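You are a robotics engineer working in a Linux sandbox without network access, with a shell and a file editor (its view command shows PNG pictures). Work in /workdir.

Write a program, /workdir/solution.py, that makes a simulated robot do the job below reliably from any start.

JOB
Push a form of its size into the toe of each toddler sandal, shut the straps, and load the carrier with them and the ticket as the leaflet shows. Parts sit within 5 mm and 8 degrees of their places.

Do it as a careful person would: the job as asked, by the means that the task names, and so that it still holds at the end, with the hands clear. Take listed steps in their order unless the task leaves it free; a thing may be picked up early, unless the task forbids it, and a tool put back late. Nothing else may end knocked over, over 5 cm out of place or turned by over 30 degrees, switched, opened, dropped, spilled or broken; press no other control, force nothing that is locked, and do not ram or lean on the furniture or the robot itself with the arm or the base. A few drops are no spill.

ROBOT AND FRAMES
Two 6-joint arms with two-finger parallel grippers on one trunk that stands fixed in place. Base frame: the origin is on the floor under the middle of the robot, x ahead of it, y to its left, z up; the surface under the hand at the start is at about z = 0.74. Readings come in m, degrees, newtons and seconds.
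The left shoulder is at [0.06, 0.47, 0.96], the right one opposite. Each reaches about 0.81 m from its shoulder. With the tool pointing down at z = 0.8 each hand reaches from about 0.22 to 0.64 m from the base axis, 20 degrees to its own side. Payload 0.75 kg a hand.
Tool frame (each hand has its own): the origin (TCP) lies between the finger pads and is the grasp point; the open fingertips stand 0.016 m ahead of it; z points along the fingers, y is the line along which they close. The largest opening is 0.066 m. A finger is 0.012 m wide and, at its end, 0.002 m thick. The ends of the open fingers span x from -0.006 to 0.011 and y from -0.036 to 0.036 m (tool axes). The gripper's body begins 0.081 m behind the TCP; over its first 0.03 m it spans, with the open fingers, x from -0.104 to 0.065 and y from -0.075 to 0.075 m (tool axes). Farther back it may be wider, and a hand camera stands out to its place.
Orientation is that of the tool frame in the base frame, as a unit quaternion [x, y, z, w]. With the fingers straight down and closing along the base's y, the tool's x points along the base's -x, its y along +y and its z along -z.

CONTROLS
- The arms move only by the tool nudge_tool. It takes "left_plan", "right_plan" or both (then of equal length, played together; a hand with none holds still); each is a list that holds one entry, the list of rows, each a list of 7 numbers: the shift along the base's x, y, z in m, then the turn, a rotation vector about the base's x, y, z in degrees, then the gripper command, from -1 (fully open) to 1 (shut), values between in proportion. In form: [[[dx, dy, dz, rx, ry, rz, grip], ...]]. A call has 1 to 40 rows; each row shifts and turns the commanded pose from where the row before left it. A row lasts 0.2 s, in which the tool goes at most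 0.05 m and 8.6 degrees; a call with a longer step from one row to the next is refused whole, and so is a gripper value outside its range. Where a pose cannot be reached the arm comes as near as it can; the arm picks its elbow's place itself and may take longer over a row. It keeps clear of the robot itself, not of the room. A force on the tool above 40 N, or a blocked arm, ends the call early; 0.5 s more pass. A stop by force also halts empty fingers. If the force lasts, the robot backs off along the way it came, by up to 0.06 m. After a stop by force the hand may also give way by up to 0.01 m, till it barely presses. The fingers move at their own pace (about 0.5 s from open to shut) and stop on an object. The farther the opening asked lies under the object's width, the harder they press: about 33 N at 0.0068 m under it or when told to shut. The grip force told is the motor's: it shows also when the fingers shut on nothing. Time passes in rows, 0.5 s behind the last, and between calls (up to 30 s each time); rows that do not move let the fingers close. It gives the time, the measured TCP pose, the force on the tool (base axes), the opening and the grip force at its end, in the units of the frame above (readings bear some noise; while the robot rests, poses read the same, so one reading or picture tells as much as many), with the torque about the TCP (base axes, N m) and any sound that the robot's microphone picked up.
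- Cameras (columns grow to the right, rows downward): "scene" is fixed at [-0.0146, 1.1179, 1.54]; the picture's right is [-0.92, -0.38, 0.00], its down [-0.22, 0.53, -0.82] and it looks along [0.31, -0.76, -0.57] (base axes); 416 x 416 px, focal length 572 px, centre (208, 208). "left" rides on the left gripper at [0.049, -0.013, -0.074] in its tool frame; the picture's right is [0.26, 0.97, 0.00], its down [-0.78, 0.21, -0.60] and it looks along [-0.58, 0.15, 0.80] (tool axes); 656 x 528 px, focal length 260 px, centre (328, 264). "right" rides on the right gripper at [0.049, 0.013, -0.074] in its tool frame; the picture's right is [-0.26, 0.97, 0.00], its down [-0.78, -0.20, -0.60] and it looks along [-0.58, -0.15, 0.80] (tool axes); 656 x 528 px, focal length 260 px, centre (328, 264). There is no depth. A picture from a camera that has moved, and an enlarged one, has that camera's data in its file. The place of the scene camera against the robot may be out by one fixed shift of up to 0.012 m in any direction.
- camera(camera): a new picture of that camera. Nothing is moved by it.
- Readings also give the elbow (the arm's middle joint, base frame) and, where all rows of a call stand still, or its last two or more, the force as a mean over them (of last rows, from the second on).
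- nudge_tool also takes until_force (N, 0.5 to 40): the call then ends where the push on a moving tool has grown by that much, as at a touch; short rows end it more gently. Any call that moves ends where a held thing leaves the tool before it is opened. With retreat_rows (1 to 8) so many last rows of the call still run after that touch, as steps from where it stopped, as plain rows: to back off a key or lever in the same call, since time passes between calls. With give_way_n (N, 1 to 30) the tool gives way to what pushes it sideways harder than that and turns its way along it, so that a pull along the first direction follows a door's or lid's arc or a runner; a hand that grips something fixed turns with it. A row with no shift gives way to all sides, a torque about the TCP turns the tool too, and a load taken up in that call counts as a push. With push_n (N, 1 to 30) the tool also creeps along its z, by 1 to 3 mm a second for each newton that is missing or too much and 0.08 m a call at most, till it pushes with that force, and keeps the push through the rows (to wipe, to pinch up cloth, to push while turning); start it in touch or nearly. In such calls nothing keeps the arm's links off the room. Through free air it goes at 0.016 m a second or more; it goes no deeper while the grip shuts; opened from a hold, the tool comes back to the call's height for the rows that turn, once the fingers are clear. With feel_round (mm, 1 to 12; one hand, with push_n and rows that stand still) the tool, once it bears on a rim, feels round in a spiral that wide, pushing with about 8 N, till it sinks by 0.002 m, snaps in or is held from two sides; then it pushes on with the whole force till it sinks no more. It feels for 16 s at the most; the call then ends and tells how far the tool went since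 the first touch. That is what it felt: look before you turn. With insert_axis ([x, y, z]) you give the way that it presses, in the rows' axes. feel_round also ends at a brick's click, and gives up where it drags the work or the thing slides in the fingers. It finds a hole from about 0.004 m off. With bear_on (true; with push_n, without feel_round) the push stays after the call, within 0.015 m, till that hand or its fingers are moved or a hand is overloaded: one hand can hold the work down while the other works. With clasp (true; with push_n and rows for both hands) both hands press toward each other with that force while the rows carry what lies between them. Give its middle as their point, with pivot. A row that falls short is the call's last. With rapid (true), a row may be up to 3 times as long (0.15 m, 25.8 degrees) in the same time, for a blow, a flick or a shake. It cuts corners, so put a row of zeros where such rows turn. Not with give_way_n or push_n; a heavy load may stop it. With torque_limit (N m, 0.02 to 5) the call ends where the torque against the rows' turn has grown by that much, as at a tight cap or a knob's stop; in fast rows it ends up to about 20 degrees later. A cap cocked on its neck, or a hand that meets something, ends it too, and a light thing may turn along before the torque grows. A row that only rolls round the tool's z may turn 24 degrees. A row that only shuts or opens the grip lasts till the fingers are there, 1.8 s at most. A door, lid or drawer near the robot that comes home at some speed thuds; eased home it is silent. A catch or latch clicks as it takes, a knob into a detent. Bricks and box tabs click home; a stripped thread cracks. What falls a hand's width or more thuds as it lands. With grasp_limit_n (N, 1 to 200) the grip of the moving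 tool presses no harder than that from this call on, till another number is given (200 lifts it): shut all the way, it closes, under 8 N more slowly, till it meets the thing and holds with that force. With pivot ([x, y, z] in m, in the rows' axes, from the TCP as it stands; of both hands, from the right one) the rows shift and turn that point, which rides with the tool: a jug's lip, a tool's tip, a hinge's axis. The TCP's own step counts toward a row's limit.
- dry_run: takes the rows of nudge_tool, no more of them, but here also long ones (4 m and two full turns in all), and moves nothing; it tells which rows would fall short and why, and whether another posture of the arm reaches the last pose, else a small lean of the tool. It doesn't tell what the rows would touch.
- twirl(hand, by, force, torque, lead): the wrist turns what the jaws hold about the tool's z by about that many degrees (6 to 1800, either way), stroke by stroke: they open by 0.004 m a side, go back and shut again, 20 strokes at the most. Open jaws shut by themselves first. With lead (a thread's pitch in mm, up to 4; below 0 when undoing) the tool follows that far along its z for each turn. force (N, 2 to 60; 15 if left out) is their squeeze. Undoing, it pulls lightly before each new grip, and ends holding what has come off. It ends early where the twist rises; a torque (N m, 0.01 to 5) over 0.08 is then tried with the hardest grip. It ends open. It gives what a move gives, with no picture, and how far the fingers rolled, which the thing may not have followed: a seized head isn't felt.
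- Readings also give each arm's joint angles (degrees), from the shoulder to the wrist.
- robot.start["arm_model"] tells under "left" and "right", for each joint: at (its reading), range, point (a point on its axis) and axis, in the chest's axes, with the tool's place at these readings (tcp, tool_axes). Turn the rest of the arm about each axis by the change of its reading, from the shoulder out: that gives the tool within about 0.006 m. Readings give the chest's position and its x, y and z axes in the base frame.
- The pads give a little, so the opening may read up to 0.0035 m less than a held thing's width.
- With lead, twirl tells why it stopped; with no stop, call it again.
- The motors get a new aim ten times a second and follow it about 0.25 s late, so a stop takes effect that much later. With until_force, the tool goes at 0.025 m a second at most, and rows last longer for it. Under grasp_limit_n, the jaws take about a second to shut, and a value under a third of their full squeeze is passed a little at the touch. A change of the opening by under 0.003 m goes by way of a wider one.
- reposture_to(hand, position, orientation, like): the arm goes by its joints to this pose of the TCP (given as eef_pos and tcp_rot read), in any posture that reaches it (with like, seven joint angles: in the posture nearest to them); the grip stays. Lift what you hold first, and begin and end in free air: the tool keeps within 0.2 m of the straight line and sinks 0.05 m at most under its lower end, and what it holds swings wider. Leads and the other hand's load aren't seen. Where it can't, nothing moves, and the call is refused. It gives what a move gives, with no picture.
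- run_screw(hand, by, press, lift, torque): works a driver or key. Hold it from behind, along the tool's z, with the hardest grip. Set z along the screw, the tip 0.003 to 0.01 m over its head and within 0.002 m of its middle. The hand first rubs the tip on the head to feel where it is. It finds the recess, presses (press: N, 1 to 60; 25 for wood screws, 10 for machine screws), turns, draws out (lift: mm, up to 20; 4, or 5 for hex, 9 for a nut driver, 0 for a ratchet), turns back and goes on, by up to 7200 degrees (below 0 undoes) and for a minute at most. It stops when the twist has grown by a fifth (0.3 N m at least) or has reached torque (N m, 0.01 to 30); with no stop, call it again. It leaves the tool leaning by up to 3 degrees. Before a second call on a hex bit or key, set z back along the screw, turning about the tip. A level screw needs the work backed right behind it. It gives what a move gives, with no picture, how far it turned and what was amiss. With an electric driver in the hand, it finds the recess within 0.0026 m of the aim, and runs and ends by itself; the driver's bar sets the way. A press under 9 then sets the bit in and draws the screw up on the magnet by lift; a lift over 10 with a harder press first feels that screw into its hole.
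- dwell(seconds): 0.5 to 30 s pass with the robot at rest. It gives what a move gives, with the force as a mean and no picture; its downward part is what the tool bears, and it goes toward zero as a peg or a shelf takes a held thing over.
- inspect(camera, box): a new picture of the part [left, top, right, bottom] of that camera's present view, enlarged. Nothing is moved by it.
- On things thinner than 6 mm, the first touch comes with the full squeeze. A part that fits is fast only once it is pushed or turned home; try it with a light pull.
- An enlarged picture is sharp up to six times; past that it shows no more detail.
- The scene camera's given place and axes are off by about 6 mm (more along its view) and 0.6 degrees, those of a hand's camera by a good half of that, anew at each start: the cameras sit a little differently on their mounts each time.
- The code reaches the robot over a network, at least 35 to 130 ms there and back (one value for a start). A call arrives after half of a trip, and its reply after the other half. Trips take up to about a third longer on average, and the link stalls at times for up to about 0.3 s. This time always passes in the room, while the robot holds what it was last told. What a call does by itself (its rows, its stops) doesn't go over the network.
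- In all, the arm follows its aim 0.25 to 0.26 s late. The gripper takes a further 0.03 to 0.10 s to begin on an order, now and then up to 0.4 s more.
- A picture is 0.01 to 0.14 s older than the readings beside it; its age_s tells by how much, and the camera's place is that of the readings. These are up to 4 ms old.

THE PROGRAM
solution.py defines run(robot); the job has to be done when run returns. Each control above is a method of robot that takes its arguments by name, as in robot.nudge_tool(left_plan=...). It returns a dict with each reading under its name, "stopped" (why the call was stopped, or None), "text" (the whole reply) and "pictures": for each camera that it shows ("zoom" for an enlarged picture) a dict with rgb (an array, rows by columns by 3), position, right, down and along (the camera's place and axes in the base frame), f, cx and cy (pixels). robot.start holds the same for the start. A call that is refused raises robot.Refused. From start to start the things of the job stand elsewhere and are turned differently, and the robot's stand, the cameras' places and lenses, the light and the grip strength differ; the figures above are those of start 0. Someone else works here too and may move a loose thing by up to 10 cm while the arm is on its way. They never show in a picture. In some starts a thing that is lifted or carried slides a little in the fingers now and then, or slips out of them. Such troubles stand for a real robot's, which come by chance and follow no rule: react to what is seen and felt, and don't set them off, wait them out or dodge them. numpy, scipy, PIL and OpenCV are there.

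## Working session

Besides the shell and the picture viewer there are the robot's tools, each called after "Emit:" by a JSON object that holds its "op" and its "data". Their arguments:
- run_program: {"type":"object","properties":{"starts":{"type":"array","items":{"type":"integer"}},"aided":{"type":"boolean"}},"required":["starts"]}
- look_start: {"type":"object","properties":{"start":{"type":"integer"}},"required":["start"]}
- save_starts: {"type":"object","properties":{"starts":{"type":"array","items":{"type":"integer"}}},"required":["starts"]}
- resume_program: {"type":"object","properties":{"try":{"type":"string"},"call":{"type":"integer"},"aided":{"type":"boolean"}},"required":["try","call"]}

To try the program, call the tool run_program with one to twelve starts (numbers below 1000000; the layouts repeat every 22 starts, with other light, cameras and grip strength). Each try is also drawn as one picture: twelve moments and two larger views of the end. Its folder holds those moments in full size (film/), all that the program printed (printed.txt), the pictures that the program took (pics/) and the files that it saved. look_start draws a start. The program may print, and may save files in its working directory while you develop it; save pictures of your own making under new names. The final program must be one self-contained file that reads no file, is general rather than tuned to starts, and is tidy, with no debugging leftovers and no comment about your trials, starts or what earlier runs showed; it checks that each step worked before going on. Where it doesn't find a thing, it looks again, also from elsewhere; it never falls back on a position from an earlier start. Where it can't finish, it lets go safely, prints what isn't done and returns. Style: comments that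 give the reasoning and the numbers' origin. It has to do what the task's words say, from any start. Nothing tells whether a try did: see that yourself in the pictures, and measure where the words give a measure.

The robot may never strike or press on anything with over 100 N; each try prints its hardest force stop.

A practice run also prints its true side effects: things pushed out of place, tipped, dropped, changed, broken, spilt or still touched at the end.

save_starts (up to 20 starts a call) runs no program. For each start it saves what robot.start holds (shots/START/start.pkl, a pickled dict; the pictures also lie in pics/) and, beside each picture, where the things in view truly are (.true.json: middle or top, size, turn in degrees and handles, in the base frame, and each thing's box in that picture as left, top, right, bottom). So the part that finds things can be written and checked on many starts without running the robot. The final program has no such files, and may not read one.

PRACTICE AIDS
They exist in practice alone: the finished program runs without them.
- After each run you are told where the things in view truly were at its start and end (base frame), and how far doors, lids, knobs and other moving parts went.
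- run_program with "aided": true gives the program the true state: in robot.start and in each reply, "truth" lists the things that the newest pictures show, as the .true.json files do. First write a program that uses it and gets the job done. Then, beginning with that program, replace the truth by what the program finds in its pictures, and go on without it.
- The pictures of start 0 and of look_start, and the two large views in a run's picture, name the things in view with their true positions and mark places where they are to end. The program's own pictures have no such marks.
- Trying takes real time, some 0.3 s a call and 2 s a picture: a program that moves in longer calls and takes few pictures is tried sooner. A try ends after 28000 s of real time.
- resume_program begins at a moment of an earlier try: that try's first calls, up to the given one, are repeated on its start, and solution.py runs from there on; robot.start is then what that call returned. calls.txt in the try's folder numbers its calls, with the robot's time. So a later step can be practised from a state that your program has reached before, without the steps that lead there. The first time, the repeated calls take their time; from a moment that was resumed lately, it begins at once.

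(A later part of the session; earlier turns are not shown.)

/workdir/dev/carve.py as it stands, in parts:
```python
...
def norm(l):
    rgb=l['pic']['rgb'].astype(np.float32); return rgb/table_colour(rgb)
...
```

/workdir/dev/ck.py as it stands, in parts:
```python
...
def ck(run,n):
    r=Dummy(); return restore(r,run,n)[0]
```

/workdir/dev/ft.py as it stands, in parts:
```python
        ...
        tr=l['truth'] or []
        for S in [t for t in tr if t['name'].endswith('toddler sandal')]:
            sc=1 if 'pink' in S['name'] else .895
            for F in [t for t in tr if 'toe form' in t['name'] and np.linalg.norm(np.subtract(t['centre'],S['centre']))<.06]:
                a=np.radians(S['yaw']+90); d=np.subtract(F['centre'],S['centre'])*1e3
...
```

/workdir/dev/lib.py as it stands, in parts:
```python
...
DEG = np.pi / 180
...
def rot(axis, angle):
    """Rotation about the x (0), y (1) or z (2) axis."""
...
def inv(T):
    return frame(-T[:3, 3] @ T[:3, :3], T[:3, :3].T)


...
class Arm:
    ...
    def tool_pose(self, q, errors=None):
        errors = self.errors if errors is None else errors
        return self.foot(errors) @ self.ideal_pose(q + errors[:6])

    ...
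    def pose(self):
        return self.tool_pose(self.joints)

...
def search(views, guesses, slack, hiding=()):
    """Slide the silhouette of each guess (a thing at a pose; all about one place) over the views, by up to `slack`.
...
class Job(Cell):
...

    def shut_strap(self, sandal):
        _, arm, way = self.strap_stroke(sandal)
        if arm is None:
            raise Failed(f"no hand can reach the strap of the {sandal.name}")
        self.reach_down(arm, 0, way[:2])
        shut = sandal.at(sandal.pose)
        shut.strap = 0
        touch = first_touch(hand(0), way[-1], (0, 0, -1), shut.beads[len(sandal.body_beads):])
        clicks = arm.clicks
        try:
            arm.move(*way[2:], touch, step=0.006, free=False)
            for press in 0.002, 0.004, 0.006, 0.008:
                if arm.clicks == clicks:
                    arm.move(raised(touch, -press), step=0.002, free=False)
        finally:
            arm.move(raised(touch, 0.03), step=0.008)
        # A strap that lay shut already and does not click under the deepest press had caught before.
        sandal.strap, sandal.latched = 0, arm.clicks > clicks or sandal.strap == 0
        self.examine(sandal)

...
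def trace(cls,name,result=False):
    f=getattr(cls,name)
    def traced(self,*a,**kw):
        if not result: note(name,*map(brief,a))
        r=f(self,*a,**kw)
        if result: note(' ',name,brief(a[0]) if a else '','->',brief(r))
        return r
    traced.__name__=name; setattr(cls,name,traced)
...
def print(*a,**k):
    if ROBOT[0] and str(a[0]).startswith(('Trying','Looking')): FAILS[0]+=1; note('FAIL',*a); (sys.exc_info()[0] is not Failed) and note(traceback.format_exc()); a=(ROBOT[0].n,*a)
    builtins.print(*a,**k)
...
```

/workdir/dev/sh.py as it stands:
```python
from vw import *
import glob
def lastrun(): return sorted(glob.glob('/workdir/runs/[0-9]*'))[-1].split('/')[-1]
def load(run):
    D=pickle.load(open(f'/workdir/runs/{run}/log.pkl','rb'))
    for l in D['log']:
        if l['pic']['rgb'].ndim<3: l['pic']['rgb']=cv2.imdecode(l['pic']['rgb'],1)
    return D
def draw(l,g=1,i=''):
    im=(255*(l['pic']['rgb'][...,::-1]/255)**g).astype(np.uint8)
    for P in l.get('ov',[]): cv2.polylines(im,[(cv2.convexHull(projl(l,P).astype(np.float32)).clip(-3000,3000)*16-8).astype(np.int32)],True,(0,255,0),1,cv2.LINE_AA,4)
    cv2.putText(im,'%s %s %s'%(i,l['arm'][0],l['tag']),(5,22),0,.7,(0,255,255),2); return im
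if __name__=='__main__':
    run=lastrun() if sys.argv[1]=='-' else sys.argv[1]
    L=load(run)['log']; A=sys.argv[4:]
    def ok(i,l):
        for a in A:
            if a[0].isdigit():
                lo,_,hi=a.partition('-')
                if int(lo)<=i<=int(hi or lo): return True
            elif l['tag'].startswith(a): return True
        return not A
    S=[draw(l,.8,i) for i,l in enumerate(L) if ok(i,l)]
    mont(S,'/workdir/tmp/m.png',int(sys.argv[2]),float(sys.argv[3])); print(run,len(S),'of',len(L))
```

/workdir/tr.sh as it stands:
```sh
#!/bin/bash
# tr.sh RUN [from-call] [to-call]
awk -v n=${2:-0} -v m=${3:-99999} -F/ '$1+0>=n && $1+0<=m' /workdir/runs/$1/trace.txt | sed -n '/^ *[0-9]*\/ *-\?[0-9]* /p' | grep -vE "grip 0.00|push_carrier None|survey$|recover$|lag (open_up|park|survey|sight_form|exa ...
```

```bash
cd /workdir/dev; cat sv1.py; cat > st1.py <<'E'
import sys,glob; sys.path.insert(0,'/workdir/dev'); sys.path.insert(0,'/workdir')
from lib import *
import re
from ck import *
E
cat ck.py; cat off.py | head -40
```

```text
from ck import *
import re,glob
for run in sys.argv[1:]:
    D=pickle.load(open(f'/workdir/runs/{run}/log.pkl','rb')); T=open(f'/workdir/runs/{run}/trace.txt').read().split('\n')
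    cks=sorted(int(f.split('ck')[-1][:-4]) for f in glob.glob(f'/workdir/runs/{run}/ck*.pkl'))
    for i,l in enumerate(T):
        if ' shove sandal' not in l: continue
        n=int(l.split('/')[0]); name=re.search(r'sandal \d+ .',l)[0]
        g=lambda l:re.search(r'true \((\S+) (\S+) \S+\) y(\S+)',l)
        a=g(T[i-1]); b=next((g(m) for m in T[i+1:] if '   form (' in m),None)
        if not a or not b or float(a[1])>10: continue
        j=ck(run,max(c for c in cks if c<=n)); s=[s for s in j.sandals if s.name==name][0]
        L=next((L for L in D['lags'] if L['n']>n and L['tag'].startswith('shove') and not L['free']),None)
        if L is None or L['n']>n+12: continue
        arm=[x for x in j.arms if x.name==L['arm']][0]; P=inv(s.pose)@arm.tool_pose(L['path'][-1]); z=P[:3,2]
        print(run[:3],run[9:],name[7:],L['arm'][0],'lean %3.0f side %3.0f turned %d'%(np.arctan2(z[0],-z[2])/DEG,np.arctan2(z[1],-z[2])/DEG,P[0,0]>0),'lag',(L['d'][:3]*1e3).round(),'(%s %s %s) -> (%s %s %s)'%(*a.groups(),*b.groups()),'nose %.0f'%(float(b[2])+37.5*s.scale*np.sin(float(b[3])*DEG)))
from off import *
import lib
class Dummy: pass
def ck(run,n):
    r=Dummy(); return restore(r,run,n)[0]
from sh import *
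from pl1 import world,mkarm,layout
def views_of(run,idx=None):
    D=pickle.load(open(f'/workdir/runs/{run}/log.pkl','rb')); st=int(run.split('start')[1]); A={n:mkarm(n,st) for n in('left','right')}; V={}
    for i,l in enumerate(D['log']):
        if idx is not None and i not in idx: continue
        l['pic']['rgb']=cv2.imdecode(l['pic']['rgb'],1)
        a=A[l['arm']]; a.mount=l['mount']; a.shoulder=l['shoulder']; a.errors=l['errors']; a.whites=[l['white']]; a.reply={l['arm']+'_opening':l['opening']}
        v=View(a,l['pic'],False); v.log=l; V[i]=v
    return D,V
def thing_of(name,parts0):
    for t in [Sandal(24,1),Sandal(24,-1),Sandal(21,1),Sandal(21,-1),Form(24),Form(21),Ticket(),Stand(),Carrier()]:
        if t.parts[0].shape==parts0.shape and np.allclose(t.parts[0],parts0,atol=1e-5): return t
def named(n): return [t for t in [Sandal(24,1),Sandal(24,-1),Sandal(21,1),Sandal(21,-1),Form(24),Form(21),Ticket(),Stand(),Carrier()] if t.name==n][0]
def fit_thing(v,k=-1):
    F=v.log['fits']; name,p0,r=F[k][:3]
    if not name.startswith('is_'): return named(name).at(p0)
    start=sum({'is_pink':5,'is_yellow':5,'is_plate':2}.get(f[0],1) for f in F[:k])
    return thing_of(name,apply(inv(r[0]),v.log['ov'][start])).at(p0)
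def edges_img(v,th,pose,reach=3,hiding=(),size=520,crop=True):
    R=[]; pixel=np.linalg.norm(v.pose[:3,3]-pose[:3,3])/v.focal
    for parts,colours in th.outlines:
        pts,px,nm=outline(v,[apply(pose,p) for p in parts],max(2*MM/pixel,2)); seen=lookup(v.fingers|covered(v,hiding,grow=int(v.focal/100)),px)==0; px,nm=px[seen],nm[seen]
        if len(px): R.append((px,nm,*find_edges(v,px,nm,max(reach*MM/pixel,1.5),*colours)))
    allp=np.vstack([r[0] for r in R]) if R else np.array([[0,0],v.size]); lo,hi=allp.min(0)-15,allp.max(0)+15; k=size/(hi-lo).max(); M=np.array([[k,0,-k*lo[0]+k/2-.5],[0,k,-k*lo[1]+k/2-.5]])
    im=cv2.warpAffine((255*(v.log['pic']['rgb'][...,::-1]/255)**.8).astype(np.uint8),M,(size,size),flags=cv2.INTER_CUBIC)
    for r in R:
      for p,n,o,f in zip(*r):
        q=((p-lo)*k).astype(int).tolist(); cv2.circle(im,q,2 if f else 1,(0,200,0) if f and abs(o)*pixel<2.5*np.hypot(.4*MM,.4*pixel) else (0,0,255) if f else (255,128,0),-1)
        if f: cv2.line(im,q,((p+o*n-lo)*k).astype(int).tolist(),(0,255,255),1)
    return im
def true_of(v,word): return [t for t in v.log['truth'] or [] if word in t['name']]
if __name__=='__main__':
    run=lastrun() if sys.argv[1]=='-' else sys.argv[1]; idx=[int(a.split(':')[0]) for a in sys.argv[2:]]; D,V=views_of(run,idx); S=[]
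    for a,i in zip(sys.argv[2:],idx):
        v=V[i]; k=int(a.split(':')[1]) if ':' in a else -1; f=v.log['fits'][k]; th=fit_thing(v,k); r=f[2]
        if os.environ.get('REFIT'): r=fit_outline([v],th,(9,6,4,2),*((th.play,v.tool) if v.log['tag'].startswith('sight_held') else (ON_TABLE,None)),f[3])
        S.append(edges_img(v,th,r[0],hiding=f[3])); print(i,th.name,ps(f[1]),ps(r[0]),'%.2f %.2f'%r[1:])
    mont(S,'/workdir/tmp/m.png',3,1)
```

```bash
cd /workdir/dev; cat > st1.py <<'E'
from ck import *
import re,glob
def formpose(l,key):
    tr=l['truth'] or []
    for S in [t for t in tr if t['name']==('pink' if '24' in key else 'yellow')+(' left' if 'L' in key else ' right')+' toddler sandal']:
        sc=1 if 'pink' in S['name'] else .895
        for F in [t for t in tr if 'toe form' in t['name'] and np.linalg.norm(np.subtract(t['centre'],S['centre']))<.06]:
            a=np.radians(S['yaw']+90); d=np.subtract(F['centre'],S['centre'])*1e3
            C=[t for t in tr if 'carrier' in t['name']]
            return np.array([d[0]*np.cos(a)+d[1]*np.sin(a)-47*sc,-d[0]*np.sin(a)+d[1]*np.cos(a),(F['yaw']-S['yaw']+180)%360-180]),np.array(S['centre'])*1e3,np.array(C[0]['centre'] if C else [np.nan]*3)*1e3,a
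rows=[]
for run in sys.argv[1:]:
    D=pickle.load(open(f'/workdir/runs/{run}/log.pkl','rb')); T=open(f'/workdir/runs/{run}/trace.txt').read().split('\n')
    for i,l in enumerate(T):
        if ' shut_strap sandal' not in l: continue
        n=int(l.split('/')[0]); name=re.search(r'sandal \d+ .',l)[0]
        try: j=ck(run,n)
        except Exception as e: continue
        s=[s for s in j.sandals if s.name==name][0]
        Ls=[L for L in D['lags'] if n<L['n']<n+16 and L['tag'].startswith('shut_strap') and not L['free']]
        if not Ls: continue
        L=Ls[0]; arm=[x for x in j.arms if x.name==L['arm']][0]; P=inv(s.pose)@arm.tool_pose(L['path'][-1]); z=P[:3,2]
        a=next((p for l in D['log'][::-1] if l['n']<=n and (p:=formpose(l,name))),None); b=next((p for l in D['log'] if l['n']>n and (p:=formpose(l,name))),None)
        if not a or not b: continue
        R=rot(2,-a[3]); m=np.array([1,s.foot,1])
        rows.append((name[7:],'%s %-2s %s lean %3.0f side %3.0f xaxis %4.0f'%(run[:3],run[9:],L['arm'][0],np.arctan2(z[0],-z[2])/DEG,s.foot*np.arctan2(z[1],-z[2])/DEG,s.foot*np.arctan2(P[1,0],P[0,0])/DEG),'lag',(s.pose[:3,:3].T@L['d'][:3]*1e3*m).round(),len(Ls),'form',((b[0]-a[0])*(1,s.foot,s.foot)).round(),'sandal',(R@(b[1]-a[1])*m).round(),'carrier',(R@(b[2]-a[2])*m).round()[:2]))
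for r in sorted(rows,key=lambda r:r[0]): print(*r)
E
OMP_NUM_THREADS=1 python3 st1.py 057_start{3,19,20,0,4,12} 056_start{1,10,9,11,13,14,16,21} | sed 's/\.\( \|\]\)/\1/g; s/-0\b/0/g; s/  */ /g'
```

```text
21 L 057 3 l lean -9 side 5 xaxis -30 lag [ 1 1 -1] 1 form [-9 1 -2] sandal [-3 11 2] carrier [-1 9]
21 L 057 19 r lean 16 side 27 xaxis -120 lag [-1 1 1] 2 form [0 -4 2] sandal [ 0 -1 0] carrier [0 0]
21 L 057 20 l lean -5 side 9 xaxis -60 lag [0 1 1] 2 form [-1 0 0] sandal [0 0 0] carrier [0 0]
21 L 057 0 r lean 23 side 36 xaxis -120 lag [0 0 -1] 1 form [-1 -3 1] sandal [1 1 0] carrier [0 0]
21 L 057 4 r lean 9 side 5 xaxis -150 lag [-1 -1 -2] 1 form [ 0 -2 1] sandal [-1 0 0] carrier [1 0]
21 L 057 12 l lean 23 side -36 xaxis 120 lag [0 1 0] 2 form [0 0 0] sandal [0 0 0] carrier [0 0]
21 L 056 1 l lean 31 side -46 xaxis 120 lag [ 1 2 -3] 1 form [ 0 -1 0] sandal [0 1 0] carrier [0 0]
21 L 056 10 l lean 16 side -27 xaxis 120 lag [ 0 0 0] 2 form [0 0 1] sandal [0 0 0] carrier [0 0]
21 L 056 9 r lean 9 side 5 xaxis -150 lag [ 0 0 -1] 1 form [-2 -5 2] sandal [0 0 0] carrier [ 1 0]
21 L 056 11 r lean 16 side 27 xaxis -120 lag [-2 2 6] 1 form [-3 -1 4] sandal [2 5 0] carrier [0 4]
21 L 056 13 r lean 27 side 16 xaxis -150 lag [1 0 1] 2 form [ 1 0 0] sandal [-1 0 0] carrier [0 0]
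21 L 056 14 r lean 9 side 5 xaxis -150 lag [0 4 4] 1 form [-2 -3 1] sandal [1 2 0] carrier [1 1]
21 L 056 16 l lean 27 side -16 xaxis 150 lag [2 1 6] 1 form [-1 -6 0] sandal [0 1 0] carrier [ 1 -1]
21 L 056 21 r lean 16 side 27 xaxis -120 lag [0 1 1] 1 form [ 0 -2 1] sandal [-1 0 0] carrier [0 0]
21 R 057 3 l lean 0 side -10 xaxis 90 lag [-1 1 0] 2 form [ 0 -1 1] sandal [ 0 0 0] carrier [ 0 0]
21 R 057 19 r lean 10 side -17 xaxis 120 lag [ 2 0 2] 2 form [0 -1 1] sandal [ 0 0 0] carrier [ 0 0]
21 R 057 20 l lean 0 side -10 xaxis 90 lag [-1 1 1] 2 form [ 0 -1 1] sandal [ 0 0 0] carrier [ 0 0]
21 R 057 0 r lean 27 side -16 xaxis 150 lag [ 0 2 0] 1 form [-1 -1 0] sandal [ 0 0 0] carrier [ 0 0]
21 R 057 4 r lean 5 side -9 xaxis 120 lag [-1 1 -1] 1 form [0 -2 1] sandal [ 0 0 0] carrier [ 0 0]
21 R 057 12 r lean 27 side -16 xaxis 150 lag [0 1 2] 3 form [-1 -2 -1] sandal [ 0 0 0] carrier [ 0 0]
21 R 056 1 r lean 23 side -36 xaxis 120 lag [ 1 0 -1] 2 form [-1 0 0] sandal [ 0 0 0] carrier [ 0 0]
21 R 056 10 l lean 16 side 27 xaxis -120 lag [ 1 0 1] 2 form [ 0 -1 0] sandal [ 0 0 0] carrier [ 0 0]
21 R 056 9 r lean 5 side -9 xaxis 120 lag [0 1 0] 2 form [ 0 -1 1] sandal [ 0 0 0] carrier [ 0 0]
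21 R 056 11 r lean 16 side -27 xaxis 120 lag [ 1 0 0] 1 form [0 -2 1] sandal [ 0 0 0] carrier [ 0 0]
21 R 056 13 r lean 27 side -16 xaxis 150 lag [1 1 1] 2 form [ 0 -1 1] sandal [ 0 0 0] carrier [ 0 0]
21 R 056 14 r lean 5 side -9 xaxis 120 lag [ 0 2 0] 3 form [ 0 -1 0] sandal [ 0 0 0] carrier [ 0 0]
21 R 056 16 r lean 27 side -16 xaxis 150 lag [1 1 0] 3 form [ 1 -1 1] sandal [-1 0 0] carrier [ 0 0]
21 R 056 21 r lean 16 side -27 xaxis 120 lag [ 0 0 1] 3 form [-1 0 0] sandal [ 0 0 0] carrier [ 0 0]
24 L 057 3 r lean -17 side -10 xaxis 30 lag [1 0 1] 2 form [0 0 0] sandal [0 0 0] carrier [0 0]
24 L 057 19 l lean 9 side -5 xaxis 150 lag [ 1 1 -2] 1 form [-1 -1 0] sandal [0 0 0] carrier [0 0]
24 L 057 20 r lean -5 side -9 xaxis 60 lag [-1 1 0] 2 form [ 0 -1 0] sandal [0 0 0] carrier [0 0]
24 L 057 0 l lean 9 side -5 xaxis 150 lag [ 0 3 -1] 2 form [0 0 0] sandal [0 -1 0] carrier [0 0]
24 L 057 4 l lean 27 side -16 xaxis 150 lag [-1 0 0] 4 form [0 0 1] sandal [0 0 0] carrier [0 0]
24 L 057 12 l lean 9 side -5 xaxis 150 lag [0 1 0] 3 form [0 0 0] sandal [-1 0 0] carrier [0 -1]
24 L 056 1 l lean 17 side -10 xaxis 150 lag [1 0 2] 3 form [ 1 -2 0] sandal [-1 0 0] carrier [0 0]
24 L 056 10 l lean 9 side -5 xaxis 150 lag [1 1 0] 2 form [-1 -1 1] sandal [0 0 0] carrier [0 0]
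24 L 056 9 l lean 16 side -27 xaxis 120 lag [0 1 0] 3 form [-1 0 0] sandal [0 0 0] carrier [0 0]
24 L 056 11 l lean 27 side -16 xaxis 150 lag [1 1 1] 3 form [ 0 -1 0] sandal [-1 0 0] carrier [0 0]
24 L 056 13 l lean 9 side -5 xaxis 150 lag [0 0 0] 2 form [0 -1 1] sandal [0 0 0] carrier [0 0]
24 L 056 14 l lean 16 side -27 xaxis 120 lag [ 1 1 0] 2 form [0 0 1] sandal [0 0 0] carrier [0 0]
24 L 056 16 l lean 17 side -10 xaxis 150 lag [0 0 1] 2 form [ 0 -1 0] sandal [0 0 0] carrier [0 0]
24 L 056 21 l lean 9 side -5 xaxis 150 lag [2 1 1] 2 form [0 0 0] sandal [ 0 -1 0] carrier [0 0]
24 R 057 3 l lean -23 side -36 xaxis 60 lag [0 2 0] 3 form [ 1 0 0] sandal [-1 -1 0] carrier [ 0 0]
24 R 057 19 l lean 10 side 0 xaxis 180 lag [0 2 1] 2 form [ 0 -1 0] sandal [-1 -1 0] carrier [ 0 0]
24 R 057 20 l lean -10 side -17 xaxis 60 lag [0 2 1] 2 form [0 -1 1] sandal [ 0 0 0] carrier [ 0 0]
24 R 057 0 l lean 9 side 5 xaxis -150 lag [-1 0 -1] 1 form [-1 -1 1] sandal [ 0 0 0] carrier [ 0 0]
24 R 057 4 r lean 23 side -36 xaxis 120 lag [1 1 2] 2 form [-1 -1 1] sandal [ 0 0 0] carrier [ 0 0]
24 R 057 12 l lean 10 side 0 xaxis 180 lag [0 0 2] 3 form [-1 -2 1] sandal [ 0 -1 0] carrier [ 0 0]
24 R 056 1 l lean 17 side 10 xaxis -150 lag [0 1 2] 2 form [ 0 -3 1] sandal [-1 0 0] carrier [ 0 0]
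24 R 056 10 l lean 5 side -9 xaxis 120 lag [1 1 0] 2 form [-1 -1 1] sandal [ 0 0 0] carrier [ 0 0]
24 R 056 9 r lean 23 side -36 xaxis 120 lag [ 1 1 -1] 3 form [ 0 0 0] sandal [ 0 -1 0] carrier [ 0 0]
24 R 056 11 l lean 20 side 0 xaxis -180 lag [1 2 1] 2 form [0 -1 0] sandal [-1 -1 0] carrier [ 0 0]
24 R 056 13 l lean 9 side 5 xaxis -150 lag [0 0 1] 2 form [-1 -1 1] sandal [0 -1 0] carrier [ 0 0]
24 R 056 14 l lean 16 side 27 xaxis -120 lag [0 1 4] 2 form [ 0 -3 2] sandal [ 0 0 0] carrier [ 0 0]
24 R 056 16 l lean 10 side 0 xaxis -180 lag [0 1 1] 2 form [ 1 -1 1] sandal [-1 -1 0] carrier [ 0 0]
24 R 056 21 l lean 10 side 0 xaxis 180 lag [0 0 -1] 1 form [0 -5 0] sandal [ 0 0 0] carrier [ 0 0]
```

```bash
cd /workdir; ls runs/057_start19 runs/057_start19/film | head -60; python3 -c "
from PIL import Image
im=Image.open('runs/057_start19/film.png'); print(im.size)"; cat start0/pics/000_scene.json | head -c 1500; ls start0/pics shots/0/pics
```

```text
runs/057_start19:
calls.txt
ck144.pkl
ck165.pkl
ck178.pkl
ck202.pkl
ck264.pkl
ck285.pkl
ck303.pkl
ck316.pkl
ck338.pkl
ck385.pkl
ck417.pkl
ck443.pkl
ck464.pkl
ck479.pkl
ck526.pkl
ck54.pkl
ck549.pkl
ck566.pkl
ck581.pkl
ck627.pkl
ck98.pkl
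film
film.png
log.pkl
pics
printed.txt
solution.py
trace.txt

runs/057_start19/film:
00_0s.png
01_54s.png
02_127s.png
03_192s.png
04_298s.png
05_425s.png
06_667s.png
07_957s.png
08_1181s.png
09_1430s.png
10_1767s.png
11_2069s.png
(1280, 1000)
{"position": [-0.0146, 1.1179, 1.54], "right": [-0.9239, -0.3826, 0.0], "down": [-0.2189, 0.5286, -0.8202], "along": [0.3138, -0.7578, -0.5721], "f": 571.5, "cx": 208.0, "cy": 208.0, "age_s": 0.031}shots/0/pics:
000_left.json
000_left.png
000_left.true.json
000_right.json
000_right.png
000_right.true.json
000_scene.json
000_scene.png
000_scene.true.json

start0/pics:
000_left.json
000_left.png
000_right.json
000_right.png
000_scene.json
000_scene.png
```

View /workdir/runs/057_start19/film.png

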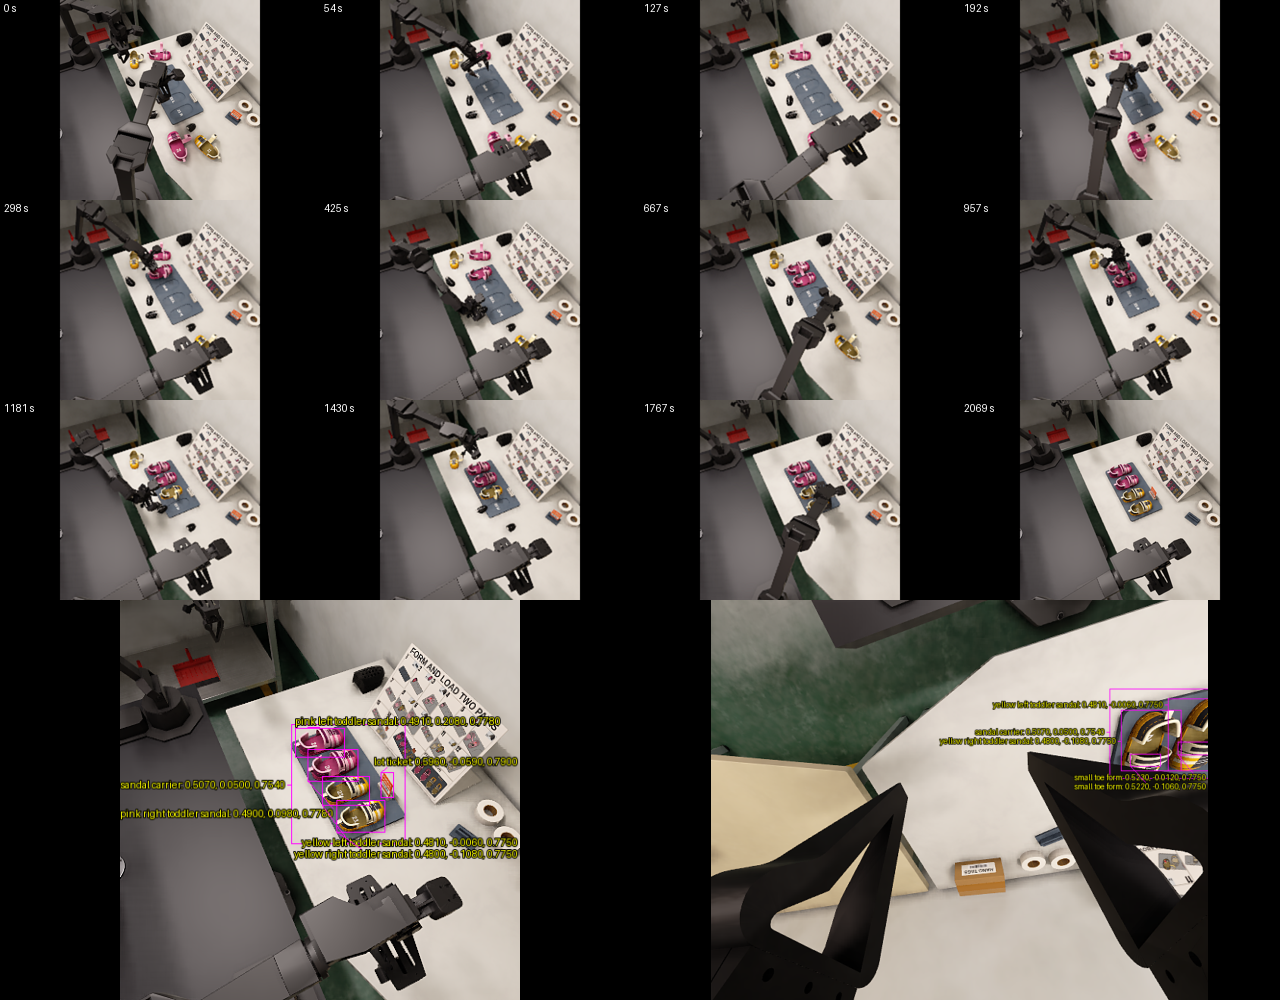

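```bash
cd /workdir; ./tr.sh 057_start12 560 670 | grep -v "track_carrier<survey"; echo; ./tr.sh 057_start4 215 290| grep -v "track_carrier<survey"
```

```text
 567/ 94 sight sight_stand ticket stand d (-1.9 -2.2 0 y0.4) score 1.17 1.17
 567/ 94 sight sight_stand ticket d (0.1 0.1 -1.0 y0.0 p0.2 r0) score 1.53 1.53
 567/ 94 draw_carrier left sandal 24 R (-46.3 30.7 45.1 y-165.0 p20.0 r-180.0) (532.3 65.4 740.0 y9.2)
 567/ 94 pick left sandal 24 R (-46.3 30.7 45.1 y-165.0 p20.0 r-180.0)
 572/ 95 sight pick sandal 24 R d (-0.6 1.3 0 y0.3 p0.0 r0) score 1.23 1.24
 578/ 95 lag slide<draw_carrier [5.9 0.8 6.5] [-0.6 -0.6 0.1] op 0.0045
 584/ 96 fit track_carrier<check_carrier carrier d (22.2 0.8 0 y0.3 p0.0 r0) share 0.83 len 0.50
 584/ 96 fit track_carrier<check_carrier carrier d (0 0 0 y0 p0.0 r0) share 0.92 len 0.70
 588/ 98 sight examine sandal 24 R d (-13.1 -1.9 3.8 y-0.3 p1.3 r-1.0) score 1.43 1.43
 588/ 98 strap 0 [0]
 588/ 98 off (-12.2 -1.6 3.8 y1.5 p1.3 r-1.0)
 588/ 98 fit is_seated<is_seated carrier d (0.1 0.1 -0.1 y0.0 p0.0 r0) share 0.79 len 1.46
 588/ 98 is_seated sandal 24 R -> False
 588/ 98 FAIL Trying to put the ticket into its holder: the sandal 24 R has left its pocket.
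 606/105 fit track_carrier<check_carrier carrier d (-0.1 0.3 0 y0.0 p0.0 r0) share 0.85 len 0.67
 606/105 fit track_carrier<check_carrier carrier d (0 0 0 y0 p0.0 r0) share 0.85 len 0.69
 606/105 load [] 1.50 1.31 1.25 of 3
 606/105 ## seat the sandal 24 R
 606/105 seat sandal 24 R
 613/107 sight examine sandal 24 R d (0.5 -0.6 -1.3 y0 p1.5 r-0.8) score 1.42 1.42
 613/107 strap 0 [0]
 613/107 off (-12.0 -1.7 3.7 y1.3 p1.5 r-0.8)
 613/107 fit is_seated<is_seated carrier d (0.1 0.2 -0.3 y0 p-0.1 r-0.1) share 0.85 len 1.28
 613/107 is_seated sandal 24 R -> False
 613/107 pick left sandal 24 R (-46.3 -30.7 45.1 y165.0 p20.0 r180.0)
 615/108 sight pick sandal 24 R d (0.2 0.4 0 y-0.3) score 1.28 1.28
 620/108 put_down left (534.6 113.1 747.0 y9.5)
 620/108 carry 9 [38 50 27] cpu 0.4
 622/109 fit sight_held<put_down sandal 24 R d (-0.1 0 0.3 y-0.5 p0.1 r0.5) share 0.34 len 0.42
 624/109 lag put_down<seat [ 0. -1.5 2.1] [-0.2 -0.3 0. ] op 0.0035
 632/111 sight examine sandal 24 R d (-0.5 -1.6 1.1 y1.0 p-0.3 r-0.2) score 1.51 1.51
 632/111 strap 0 [0]
 632/111 off (-0.7 -1.3 1.1 y1.0 p-0.3 r-0.2)
 632/111 fit is_seated<is_seated carrier d (0 0 0.1 y0.0 p0.1 r0.0) share 0.82 len 1.78
 632/111 ## put the ticket into its holder
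 632/111 load_ticket
 639/113 sight sight_stand ticket stand d (-0.8 3.7 0 y0.8) score 1.13 1.13
 639/113 sight sight_stand ticket d (0.9 0.2 -1.1 y-0.1 p-0.3 r0.4) score 1.56 1.59
 639/113 draw_carrier left sandal 24 L (-45.1 31.1 45.1 y-165.0 p10.0 r-180.0) (519.6 64.2 740.0 y15.1)
 639/113 pick left sandal 24 L (-45.1 31.1 45.1 y-165.0 p10.0 r-180.0)
 643/114 sight pick sandal 24 L d (-0.3 0.8 0 y0.1) score 1.42 1.42
 648/114 lag slide<draw_carrier [ 3.8 -1.1 6.2] [-0.3 -0.8 -0.2] op 0.0036
 654/115 fit track_carrier<check_carrier carrier d (15.5 -2.4 0 y-1.0 p0.0 r0) share 0.87 len 0.52
 654/115 fit track_carrier<check_carrier carrier d (0 0.1 0 y0 p0.0 r0) share 0.80 len 0.65
 660/117 sight examine sandal 24 L d (-13.4 -0.1 3.8 y1.7 p1.7 r-0.3) score 1.51 1.51
 660/117 strap 0 [0]
 660/117 off (-11.6 -0.2 3.8 y2.4 p1.7 r-0.3)
 660/117 fit is_seated<is_seated carrier d (0 0 -0.3 y0.0 p-0.1 r0) share 0.74 len 0.91
 660/117 is_seated sandal 24 L -> False
 660/117 FAIL Trying to put the ticket into its holder: the sandal 24 L has left its pocket.

 217/ 39 fit sight_held<put_down sandal 24 R d (-0.2 -1.1 1.4 y-0.6 p-0.1 r-0.3) share 0.71 len 0.41
 219/ 39 lag put_down<seat [ 0.4 -0. 2.7] [-0. 0.1 0.3] op 0.0037
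 227/ 41 sight examine sandal 24 R d (1.3 0.4 1.8 y0.7 p-0.5 r-0.5) score 1.40 1.40
 227/ 41 strap 92 [90.9]
 227/ 41 off (1.6 0.7 1.8 y0.9 p-0.5 r-0.5)
 227/ 41 fit is_seated<is_seated carrier d (-0.1 0.4 0.1 y0 p-0.1 r-0.2) share 0.87 len 1.81
 227/ 41 ## put a form into the sandal 24 R
 227/ 41 insert_form sandal 24 R
 227/ 41 draw_carrier left sandal 24 L (-45.1 31.1 45.1 y-165.0 p10.0 r-180.0) (548.3 22.2 740.0 y-1.8)
 227/ 41 pick left sandal 24 L (-45.1 31.1 45.1 y-165.0 p10.0 r-180.0)
 229/ 42 sight pick sandal 24 L d (-0.3 1.6 0 y1.1) score 1.43 1.43
 234/ 42 lag slide<draw_carrier [5. 0.2 5.9] [-0.5 -1.1 0.4] op 0.0033
 240/ 43 fit track_carrier<check_carrier carrier d (12.5 -0.3 0 y0.5 p0.0 r0) share 0.75 len 0.72
 240/ 43 fit track_carrier<check_carrier carrier d (0.1 0 0 y0 p0.0 r0) share 0.76 len 0.71
 244/ 45 sight examine sandal 24 L d (-4.3 2.0 4.3 y1.1 p-0.3 r2.8) score 1.39 1.39
 244/ 45 strap 0 [0]
 244/ 45 off (-2.8 2.6 4.3 y4.7 p-0.3 r2.8)
 244/ 45 fit is_seated<is_seated carrier d (-0.2 0 -0.1 y0.0 p-0.2 r-0.1) share 0.84 len 1.26
 244/ 45 is_seated sandal 24 L -> False
 244/ 45 FAIL Trying to put a form into the sandal 24 R: the sandal 24 L has left its pocket.
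 263/ 52 fit track_carrier<check_carrier carrier d (-0.1 0.2 0 y0.0.0) share 0.84 len 0.83
 263/ 52 fit track_carrier<check_carrier carrier d (0 0 0 y0.0) share 0.84 len 0.83
 263/ 52 load [] 1.43 of 1
 263/ 52 ## seat the sandal 24 L
 263/ 52 seat sandal 24 L
 269/ 54 sight examine sandal 24 L d (0.5 0.7 -0.3 y0.6 p-0.4 r3.7) score 1.42 1.42
 269/ 54 strap 0 [0]
 269/ 54 off (-3.2 2.6 4.7 y4.7 p-0.4 r3.7)
 269/ 54 fit is_seated<is_seated carrier d (-0.2 0 -0.1 y0 p-0.2 r0) share 0.88 len 1.64
 269/ 54 is_seated sandal 24 L -> False
 269/ 54 pick left sandal 24 L (-45.1 -31.1 45.1 y165.0 p10.0 r180.0)
 271/ 55 sight pick sandal 24 L d (-0.5 -0.2 0 y-0.7) score 1.39 1.39
 276/ 55 put_down left (552.9 179.6 747.0 y-1.2)
 276/ 55 carry 19 [ 40 96 110 110 54] cpu 0.4
 278/ 56 fit sight_held<put_down sandal 24 L d (0.4 0.3 -1.1 y0.5 p0.4 r-0.3) share 0.67 len 0.41
 280/ 56 lag put_down<seat [-0.4 -0.5 3.1] [-0.2 0. 0.1] op 0.0037
 288/ 58 sight examine sandal 24 L d (0 -0.5 1.5 y0.4 p-0.6 r-0.5) score 1.49 1.49
 288/ 58 strap 0 [0]
 288/ 58 off (0 -0.5 1.5 y0.4 p-0.6 r-0.5)
 288/ 58 fit is_seated<is_seated carrier d (0 0 -0.3 y0.0 p-0.2 r-0.1) share 0.87 len 1.16
 288/ 58 ## put a form into the sandal 24 R
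 288/ 58 insert_form sandal 24 R
 288/ 58 push_carrier -0.1300
 290/ 58 lag reach_down<push_carrier [-2.2 1.4 -2. ] [-0.1 0.7 0. ] op 0.0661
```

```bash
cd /workdir; ./tr.sh 057_start19 202 244; echo; ./tr.sh 057_start19 338 365; echo; ./tr.sh 057_start19 385 400; echo; ./tr.sh 057_start3 362 380; echo; ./tr.sh 057_start20 505 600 | grep -v "track_carrier<survey"
```

```text
 202/ 37 fit track_carrier<examine carrier d (1.3 -0.7 0 y0.2) share 0.75 len 1.81
 202/ 37 sight examine sandal 24 R d (0.1 0.8 1.7 y0.6 p0.1 r-0.5) score 1.39 1.39
 202/ 37 strap 92 [91.2]
 202/ 37 off (-1.0 1.5 1.7 y0.4 p0.1 r-0.5)
 202/ 37 fit is_seated<is_seated carrier d (0.1 -0.1 -0.3 y0.0 p-0.1 r0.0) share 0.72 len 1.74
 202/ 37 ## put a form into the sandal 24 R
 202/ 37 insert_form sandal 24 R
 202/ 37 push_carrier 0.0500
 208/ 37 lag reach_down<push_carrier [-1.2 -2.2 -2. ] [-0.5 0.3 -0.2] op 0.0646
 210/ 37 lag push_carrier<make_easy [ 2. -5.3 -1.4] [-0.2 0.2 -0.3] op 0.0649
 211/ 37 lag push_carrier<make_easy [ 0.7 -5.3 -0.9] [-0.2 0.1 -0.4] op 0.065
 215/ 38 fit track_carrier<check_carrier carrier d (0.7 -2.4 0 y-0.6.0) share 0.86 len 0.93
 215/ 38 fit track_carrier<check_carrier carrier d (0 0 0 y0.0) share 0.86 len 0.93
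 215/ 38 pick left form 24 (-3.5 0 19.9 y180.0 p25.0 r180.0)
 220/ 39 sight pick form 24 d (0.9 -1.0 0 y-0.1.0) score 1.13 1.13
 224/ 39 grip 0.0499
 225/ 39 grip 0.0499
 225/ 39 put_down left (388.2 178.4 747.6 y-0.8 p-21.7 r0.0)
 225/ 39 carry 67 [15 15 15 15 15 15 14 14 14 14 14 14 50 61 62 62 48] cpu 0.3
 229/ 39 lag put_down<fetch [1.5 0.9 2.9] [-0.2 -0.4 -0. ] op 0.0498
 231/ 39 pick left form 24 (-2.0 0 13.3 y180.0 p20.0 r180.0)
 235/ 40 sight pick form 24 d (2.0 0.9 -0.8 y-0.5 p0 r-0.2) score 1.01 0.92
 242/ 40 FAIL Trying to put a form into the sandal 24 R: something is in the way of the left hand.

 338/ 59 sight examine sandal 21 L d (-0.6 -0.4 1.9 y-0.3 p-0.1 r0.2) score 1.30 1.30
 338/ 59 strap 96 [95.5]
 338/ 59 off (-0.5 -0.1 1.9 y-0.4 p-0.1 r0.2)
 338/ 59 fit is_seated<is_seated carrier d (0.2 0 -0.2 y-0.1 p0.1 r0) share 0.85 len 1.63
 338/ 59 ## put a form into the sandal 21 L
 338/ 59 insert_form sandal 21 L
 338/ 59 pick right form 21 (-2.5 0 19.9 y0 p30.0 r180.0)
 340/ 60 sight pick form 21 d (0.5 0.3 0 y0.2.0) score 1.38 1.33
 344/ 60 grip 0.0438
 345/ 60 grip 0.0438
 345/ 60 put_down right (387.8 -63.9 747.6 y-1.0 p-24.4 r0)
 345/ 60 carry 27 [16 15 16 17 18 18 19] cpu 0.1
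 348/ 60 lag put_down<fetch [0.2 0.6 2.2] [-0. -0.2 0.2] op 0.0437
 350/ 60 pick left form 21 (-1.5 0 13.3 y180.0 p20.0 r180.0)
 355/ 61 sight pick form 21 d (4.4 1.2 -2.0 y-0.3 p0 r-0.1) score 1.25 1.27
 363/ 61 FAIL Trying to put a form into the sandal 21 L: something is in the way of the left hand.

 385/ 68 fit track_carrier<check_carrier carrier d (0 0.1 0 y0.0) share 0.72 len 0.79
 385/ 68 fit track_carrier<check_carrier carrier d (0 0 0 y0.0) share 0.70 len 0.81
 385/ 68 fit track_carrier<check_carrier carrier d (0 0.1 0 y-1.0.0) share 0.72 len 0.78
 385/ 68 fit track_carrier<check_carrier carrier d (0 0 0 y0.0.0) share 0.71 len 0.77
 385/ 68 fit track_carrier<check_carrier carrier d (0.1 -7.7 0 y0.0.0) share 0.72 len 0.81
 385/ 68 fit track_carrier<check_carrier carrier d (0 0 0 y0.0.0) share 0.70 len 0.80
 385/ 68 load [] 1.45 1.41 1.37 of 3
 385/ 68 ## put a form into the sandal 21 L
 385/ 68 insert_form sandal 21 L
 385/ 68 pick left form 21 (-1.5 0 13.3 y180.0 p20.0 r180.0)
 390/ 69 sight pick form 21 d (3.7 -0.6 -1.7 y-0.7 p0 r-0.3) score 1.29 1.29
 397/ 69 FAIL Trying to put a form into the sandal 21 L: something is in the way of the left hand.

 364/ 67 sight sight_form sandal 24 R d (2.8 -0.2 0 y-0.2.0) score 1.40 1.40
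 364/ 67 form (41.2 6.8 12.5 y0.8) score 0.17 0.17 0.92 true (41.4 6.5 1.0) y0 tilt 0
 364/ 67 straighten sandal 24 R True
 368/ 67 lag straighten<push_form [1.2 1.8 0. ] [-0.2 -0.1 0.4] op 0
 375/ 69 sight sight_form sandal 24 R d (0.2 0.2 0 y-0.1.0) score 1.38 1.38
 375/ 69 form (40.8 6.8 12.5 y-3.0 p0.0 r0) score 0.17 0.17 0.94 true (40.5 7.5 1.0) y-3 tilt 0
 375/ 69 straighten sandal 24 R True
 377/ 69 lag reach_down<straighten [ 1.6 -4.4 14.8] [-1.1 -0.3 0.3] op 0.0002
 378/ 69 lag reach_down<straighten [ 3.4 -8.8 34. ] [-2.6 -1.5 0.2] op 0.0002
 378/ 69 FAIL Trying to push the form home in the sandal 24 R: something is in the way of the left hand.

 507/ 88 sight sight_stand ticket stand d (-1.6 -1.2 0 y-0.5 p0.0 r0) score 1.26 1.26
 507/ 88 sight sight_stand ticket d (0.2 0 0 y-0.1 p0.5 r0.0) score 1.51 1.51
 507/ 88 push_carrier 0.1650
 512/ 88 lag push_carrier<make_easy [ 1.5 4.5 -0.3] [ 0.6 -0.1 0.6] op 0.0662
 513/ 88 lag push_carrier<make_easy [2.1 4.5 0. ] [0.5 0.1 0.4] op 0.0662
 517/ 89 fit track_carrier<check_carrier carrier d (-2.1 -0.7 0 y0.5) share 0.96 len 0.56
 517/ 89 fit track_carrier<check_carrier carrier d (0 -0.1 0 y0.0) share 0.98 len 0.57
 517/ 89 pick right ticket (0 0 62.0 y0 p40.0 r180.0)
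 522/ 90 sight pick ticket d (0.2 0 0 y0.2 p0.0 r0) score 1.44 1.44
 524/ 90 lag pick<load_ticket [-0.8 -1.4 -2.7] [-0.2 0.3 -0.1] op 0.0661
 529/ 90 FAIL Trying to put the ticket into its holder: something is in the way of the right hand.
 549/ 97 fit track_carrier<check_carrier carrier d (-0.3 -0.1 0 y-0.1.0) share 0.97 len 0.54
 549/ 97 fit track_carrier<check_carrier carrier d (0 0 0 y0.0.0) share 0.96 len 0.55
 549/ 97 load [] 1.56 1.56 1.27 1.27 of 4
 549/ 97 ## put the ticket into its holder
 549/ 97 load_ticket
 556/ 99 sight sight_stand ticket stand d (-1.4 -1.0 0 y0.3 p0.0 r0) score 1.25 1.25
 556/ 99 sight sight_stand ticket d (0.3 -0.1 0.1 y-0.1 p0.5 r0.0) score 1.57 1.57
 556/ 99 pick right ticket (0 0 62.0 y0 p45.0 r180.0)
 557/ 99 lag pick<load_ticket [-2.9 -0.2 -1.7] [-0.3 0.4 0.2] op 0.0661
 558/100 sight pick ticket d (-0.5 -0.2 0 y-2.2.0) score 1.60 1.60
 562/100 grip 0.0533
 563/100 lag pick<load_ticket [-0.1 -0.8 -3.3] [-0.3 0.2 0.3] op 0.0533
 563/100 grip 0.0533
 564/101 fit sight_held<load_ticket ticket d (-2.1 -0.4 -0.2 y1.0 p2.6 r0) share 0.98 len 0.25
 564/101 slot_in right ticket holder
 564/101 carry 34 [35 86 86 86 86 86 86 86 57] cpu 0.8
 566/101 grip 0.0533
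 567/102 fit sight_held<slot_in ticket d (2.0 0 0.1 y1.2 p-2.3 r-0.1) share 0.98 len 0.25
 567/102 fit slot_in<load_ticket ticket holder d (0.8 -0.2 0 y0.1) share 0.90 len 0.17
 569/102 lag slot_in<load_ticket [-0.1 0.9 0.1] [0.1 0.1 0.3] op 0.0533
 569/102 grip 0.0533
 570/103 fit sight_held<slot_in ticket d (0.3 -0.2 0 y-0.1 p-0.5 r-0.3) share 0.97 len 0.14
 571/103 lag slot_in<load_ticket [-0.5 0.7 -0.3] [-0. 0.2 0.2] op 0.0533
 578/105 sight examine_ticket ticket d (0.1 -0.2 -0.2 y-0.5 p-4.8 r0.2) score 1.42 1.41
 578/105 ## push the carrier back
 578/105 push_carrier -0.0641
 581/105 lag push_carrier<attempt [ 1.2 -3.8 -0.9] [-0.6 0.3 -0.2] op 0.066
 582/105 lag push_carrier<attempt [ 1. -3.3 -1.4] [-0.3 0.3 -0.4] op 0.066
 586/106 fit track_carrier<check_carrier carrier d (-0.8 1.1 0 y-0.3 p0.0 r0) share 0.93 len 0.42
 586/106 fit track_carrier<check_carrier carrier d (0 0 0 y0 p0.0 r0) share 0.94 len 0.39
 586/106 ## check the load
 591/107 fit track_carrier<check_carrier carrier d (0.3 0.1 0 y0.1.0) share 0.92 len 0.55
 591/107 fit track_carrier<check_carrier carrier d (0 0 0 y0.0) share 0.94 len 0.51
 596/108 fit track_carrier<check_carrier carrier d (0.1 0.4 0 y0) share 0.98 len 0.49
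 596/108 fit track_carrier<check_carrier carrier d (0 0 0 y0.0) share 0.97 len 0.56
 596/108 load ['ticket'] 1.49 1.47 1.15 1.18 -0.54 of 5
 596/108 FAIL Trying to check the load: not all of the load is in its place.
```

```bash
cd /workdir; f(){ awk -v n=$2 -v m=$3 -F/ '$1+0>=n && $1+0<=m' runs/$1/trace.txt | grep -E "lag|FAIL|grip|STOP" | cut -c1-130; echo; }; f 057_start19 235 242; f 057_start19 355 363; f 057_start19 390 397; f 057_start19 415 430;  f 057_start20 522 529; cd dev; python3 - <<'E'
import pickle,numpy as np
for run,idx in (('057_start19',(40,61,69,77,78)),):
    L=pickle.load(open(f'/workdir/runs/{run}/log.pkl','rb'))['log']
    for i in idx:
        print(i,L[i]['n'],L[i]['tag'],[(t['name'][:5],t['centre'],t['yaw'],t['tilt']) for t in L[i]['truth'] if 'form' in t['name'] and t['tilt']>5 or 'carrier' in t['name']])
E
python3 sh.py 057_start19 3 0.65 40 61 69
```

```text
 238/ 40    lag pick<fetch [ 2.4 -1.8  4.5] [-0.1 -0.8 -0.1] op 0.0657
 239/ 40    lag move<pick [ 2.8 -1.7  4.6] [-0.2 -0.9 -0.1] op 0.0652
 240/ 40    lag move<pick [ 2.5 -1.7  4.4] [-0.  -1.  -0.7] op 0.0651
 242/ 40 FAIL Trying to put a form into the sandal 24 R: something is in the way of the left hand.

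 359/ 61    lag pick<fetch [-0.1 -3.   6.6] [-0.3 -0.4 -0.2] op 0.0601
 360/ 61    lag move<pick [-0.8 -2.7  5.6] [ 0.2 -0.7 -0.7] op 0.0596
 361/ 61    lag move<pick [-1.1 -2.6  5.1] [ 0.2 -0.7 -0.9] op 0.0596
 363/ 61 FAIL Trying to put a form into the sandal 21 L: something is in the way of the left hand.

 393/ 69    lag pick<fetch [ 0.1 -2.1  5.4] [-0.4 -0.3 -0.1] op 0.0601
 394/ 69    lag move<pick [ 0.1 -2.3  5.4] [-0.5 -0.3 -0.2] op 0.06
 395/ 69    lag move<pick [ 0.1 -2.2  5.3] [-0.3 -0.3 -0.2] op 0.06
 397/ 69 FAIL Trying to put a form into the sandal 21 L: something is in the way of the left hand.

 421/ 76    lag pick<fetch [ 0.  -2.5 -2. ] [-0.   0.1  0.3] op 0.0656
 427/ 77    grip 0.045
 428/ 77    grip 0.045
 430/ 77    grip 0.045

 524/ 90    lag pick<load_ticket [-0.8 -1.4 -2.7] [-0.2  0.3 -0.1] op 0.0661
 525/ 90    lag move<pick [2.2 1.3 4.2] [ 0.1 -0.4  0.1] op 0.0661
 526/ 90    lag move<pick [1.8 1.7 3.9] [ 0.4 -0.2  0. ] op 0.0661
 527/ 90    lag move<pick [1.9 1.8 4.2] [ 0.4 -0.2  0. ] op 0.0661
 529/ 90 FAIL Trying to put the ticket into its holder: something is in the way of the right hand.

40 235 pick<fetch [('sanda', [0.503, 0.079, 0.754], -91.0, 0), ('large', [0.38, 0.181, 0.765], -91.0, 24)]
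61 355 pick<fetch [('sanda', [0.506, 0.077, 0.754], -91.0, 0), ('small', [0.379, -0.061, 0.763], -91.0, 25)]
69 390 pick<fetch [('sanda', [0.506, 0.076, 0.754], -91.0, 0), ('small', [0.379, -0.061, 0.762], -91.0, 24)]
77 422 pick<fetch [('sanda', [0.507, 0.076, 0.754], -91.0, 0), ('small', [0.379, -0.061, 0.762], -91.0, 23)]
78 431 sight_held<insert_form [('sanda', [0.507, 0.076, 0.754], -91.0, 0), ('small', [0.47, 0.023, 0.863], -83.0, 28)]
057_start19 3 of 110
```

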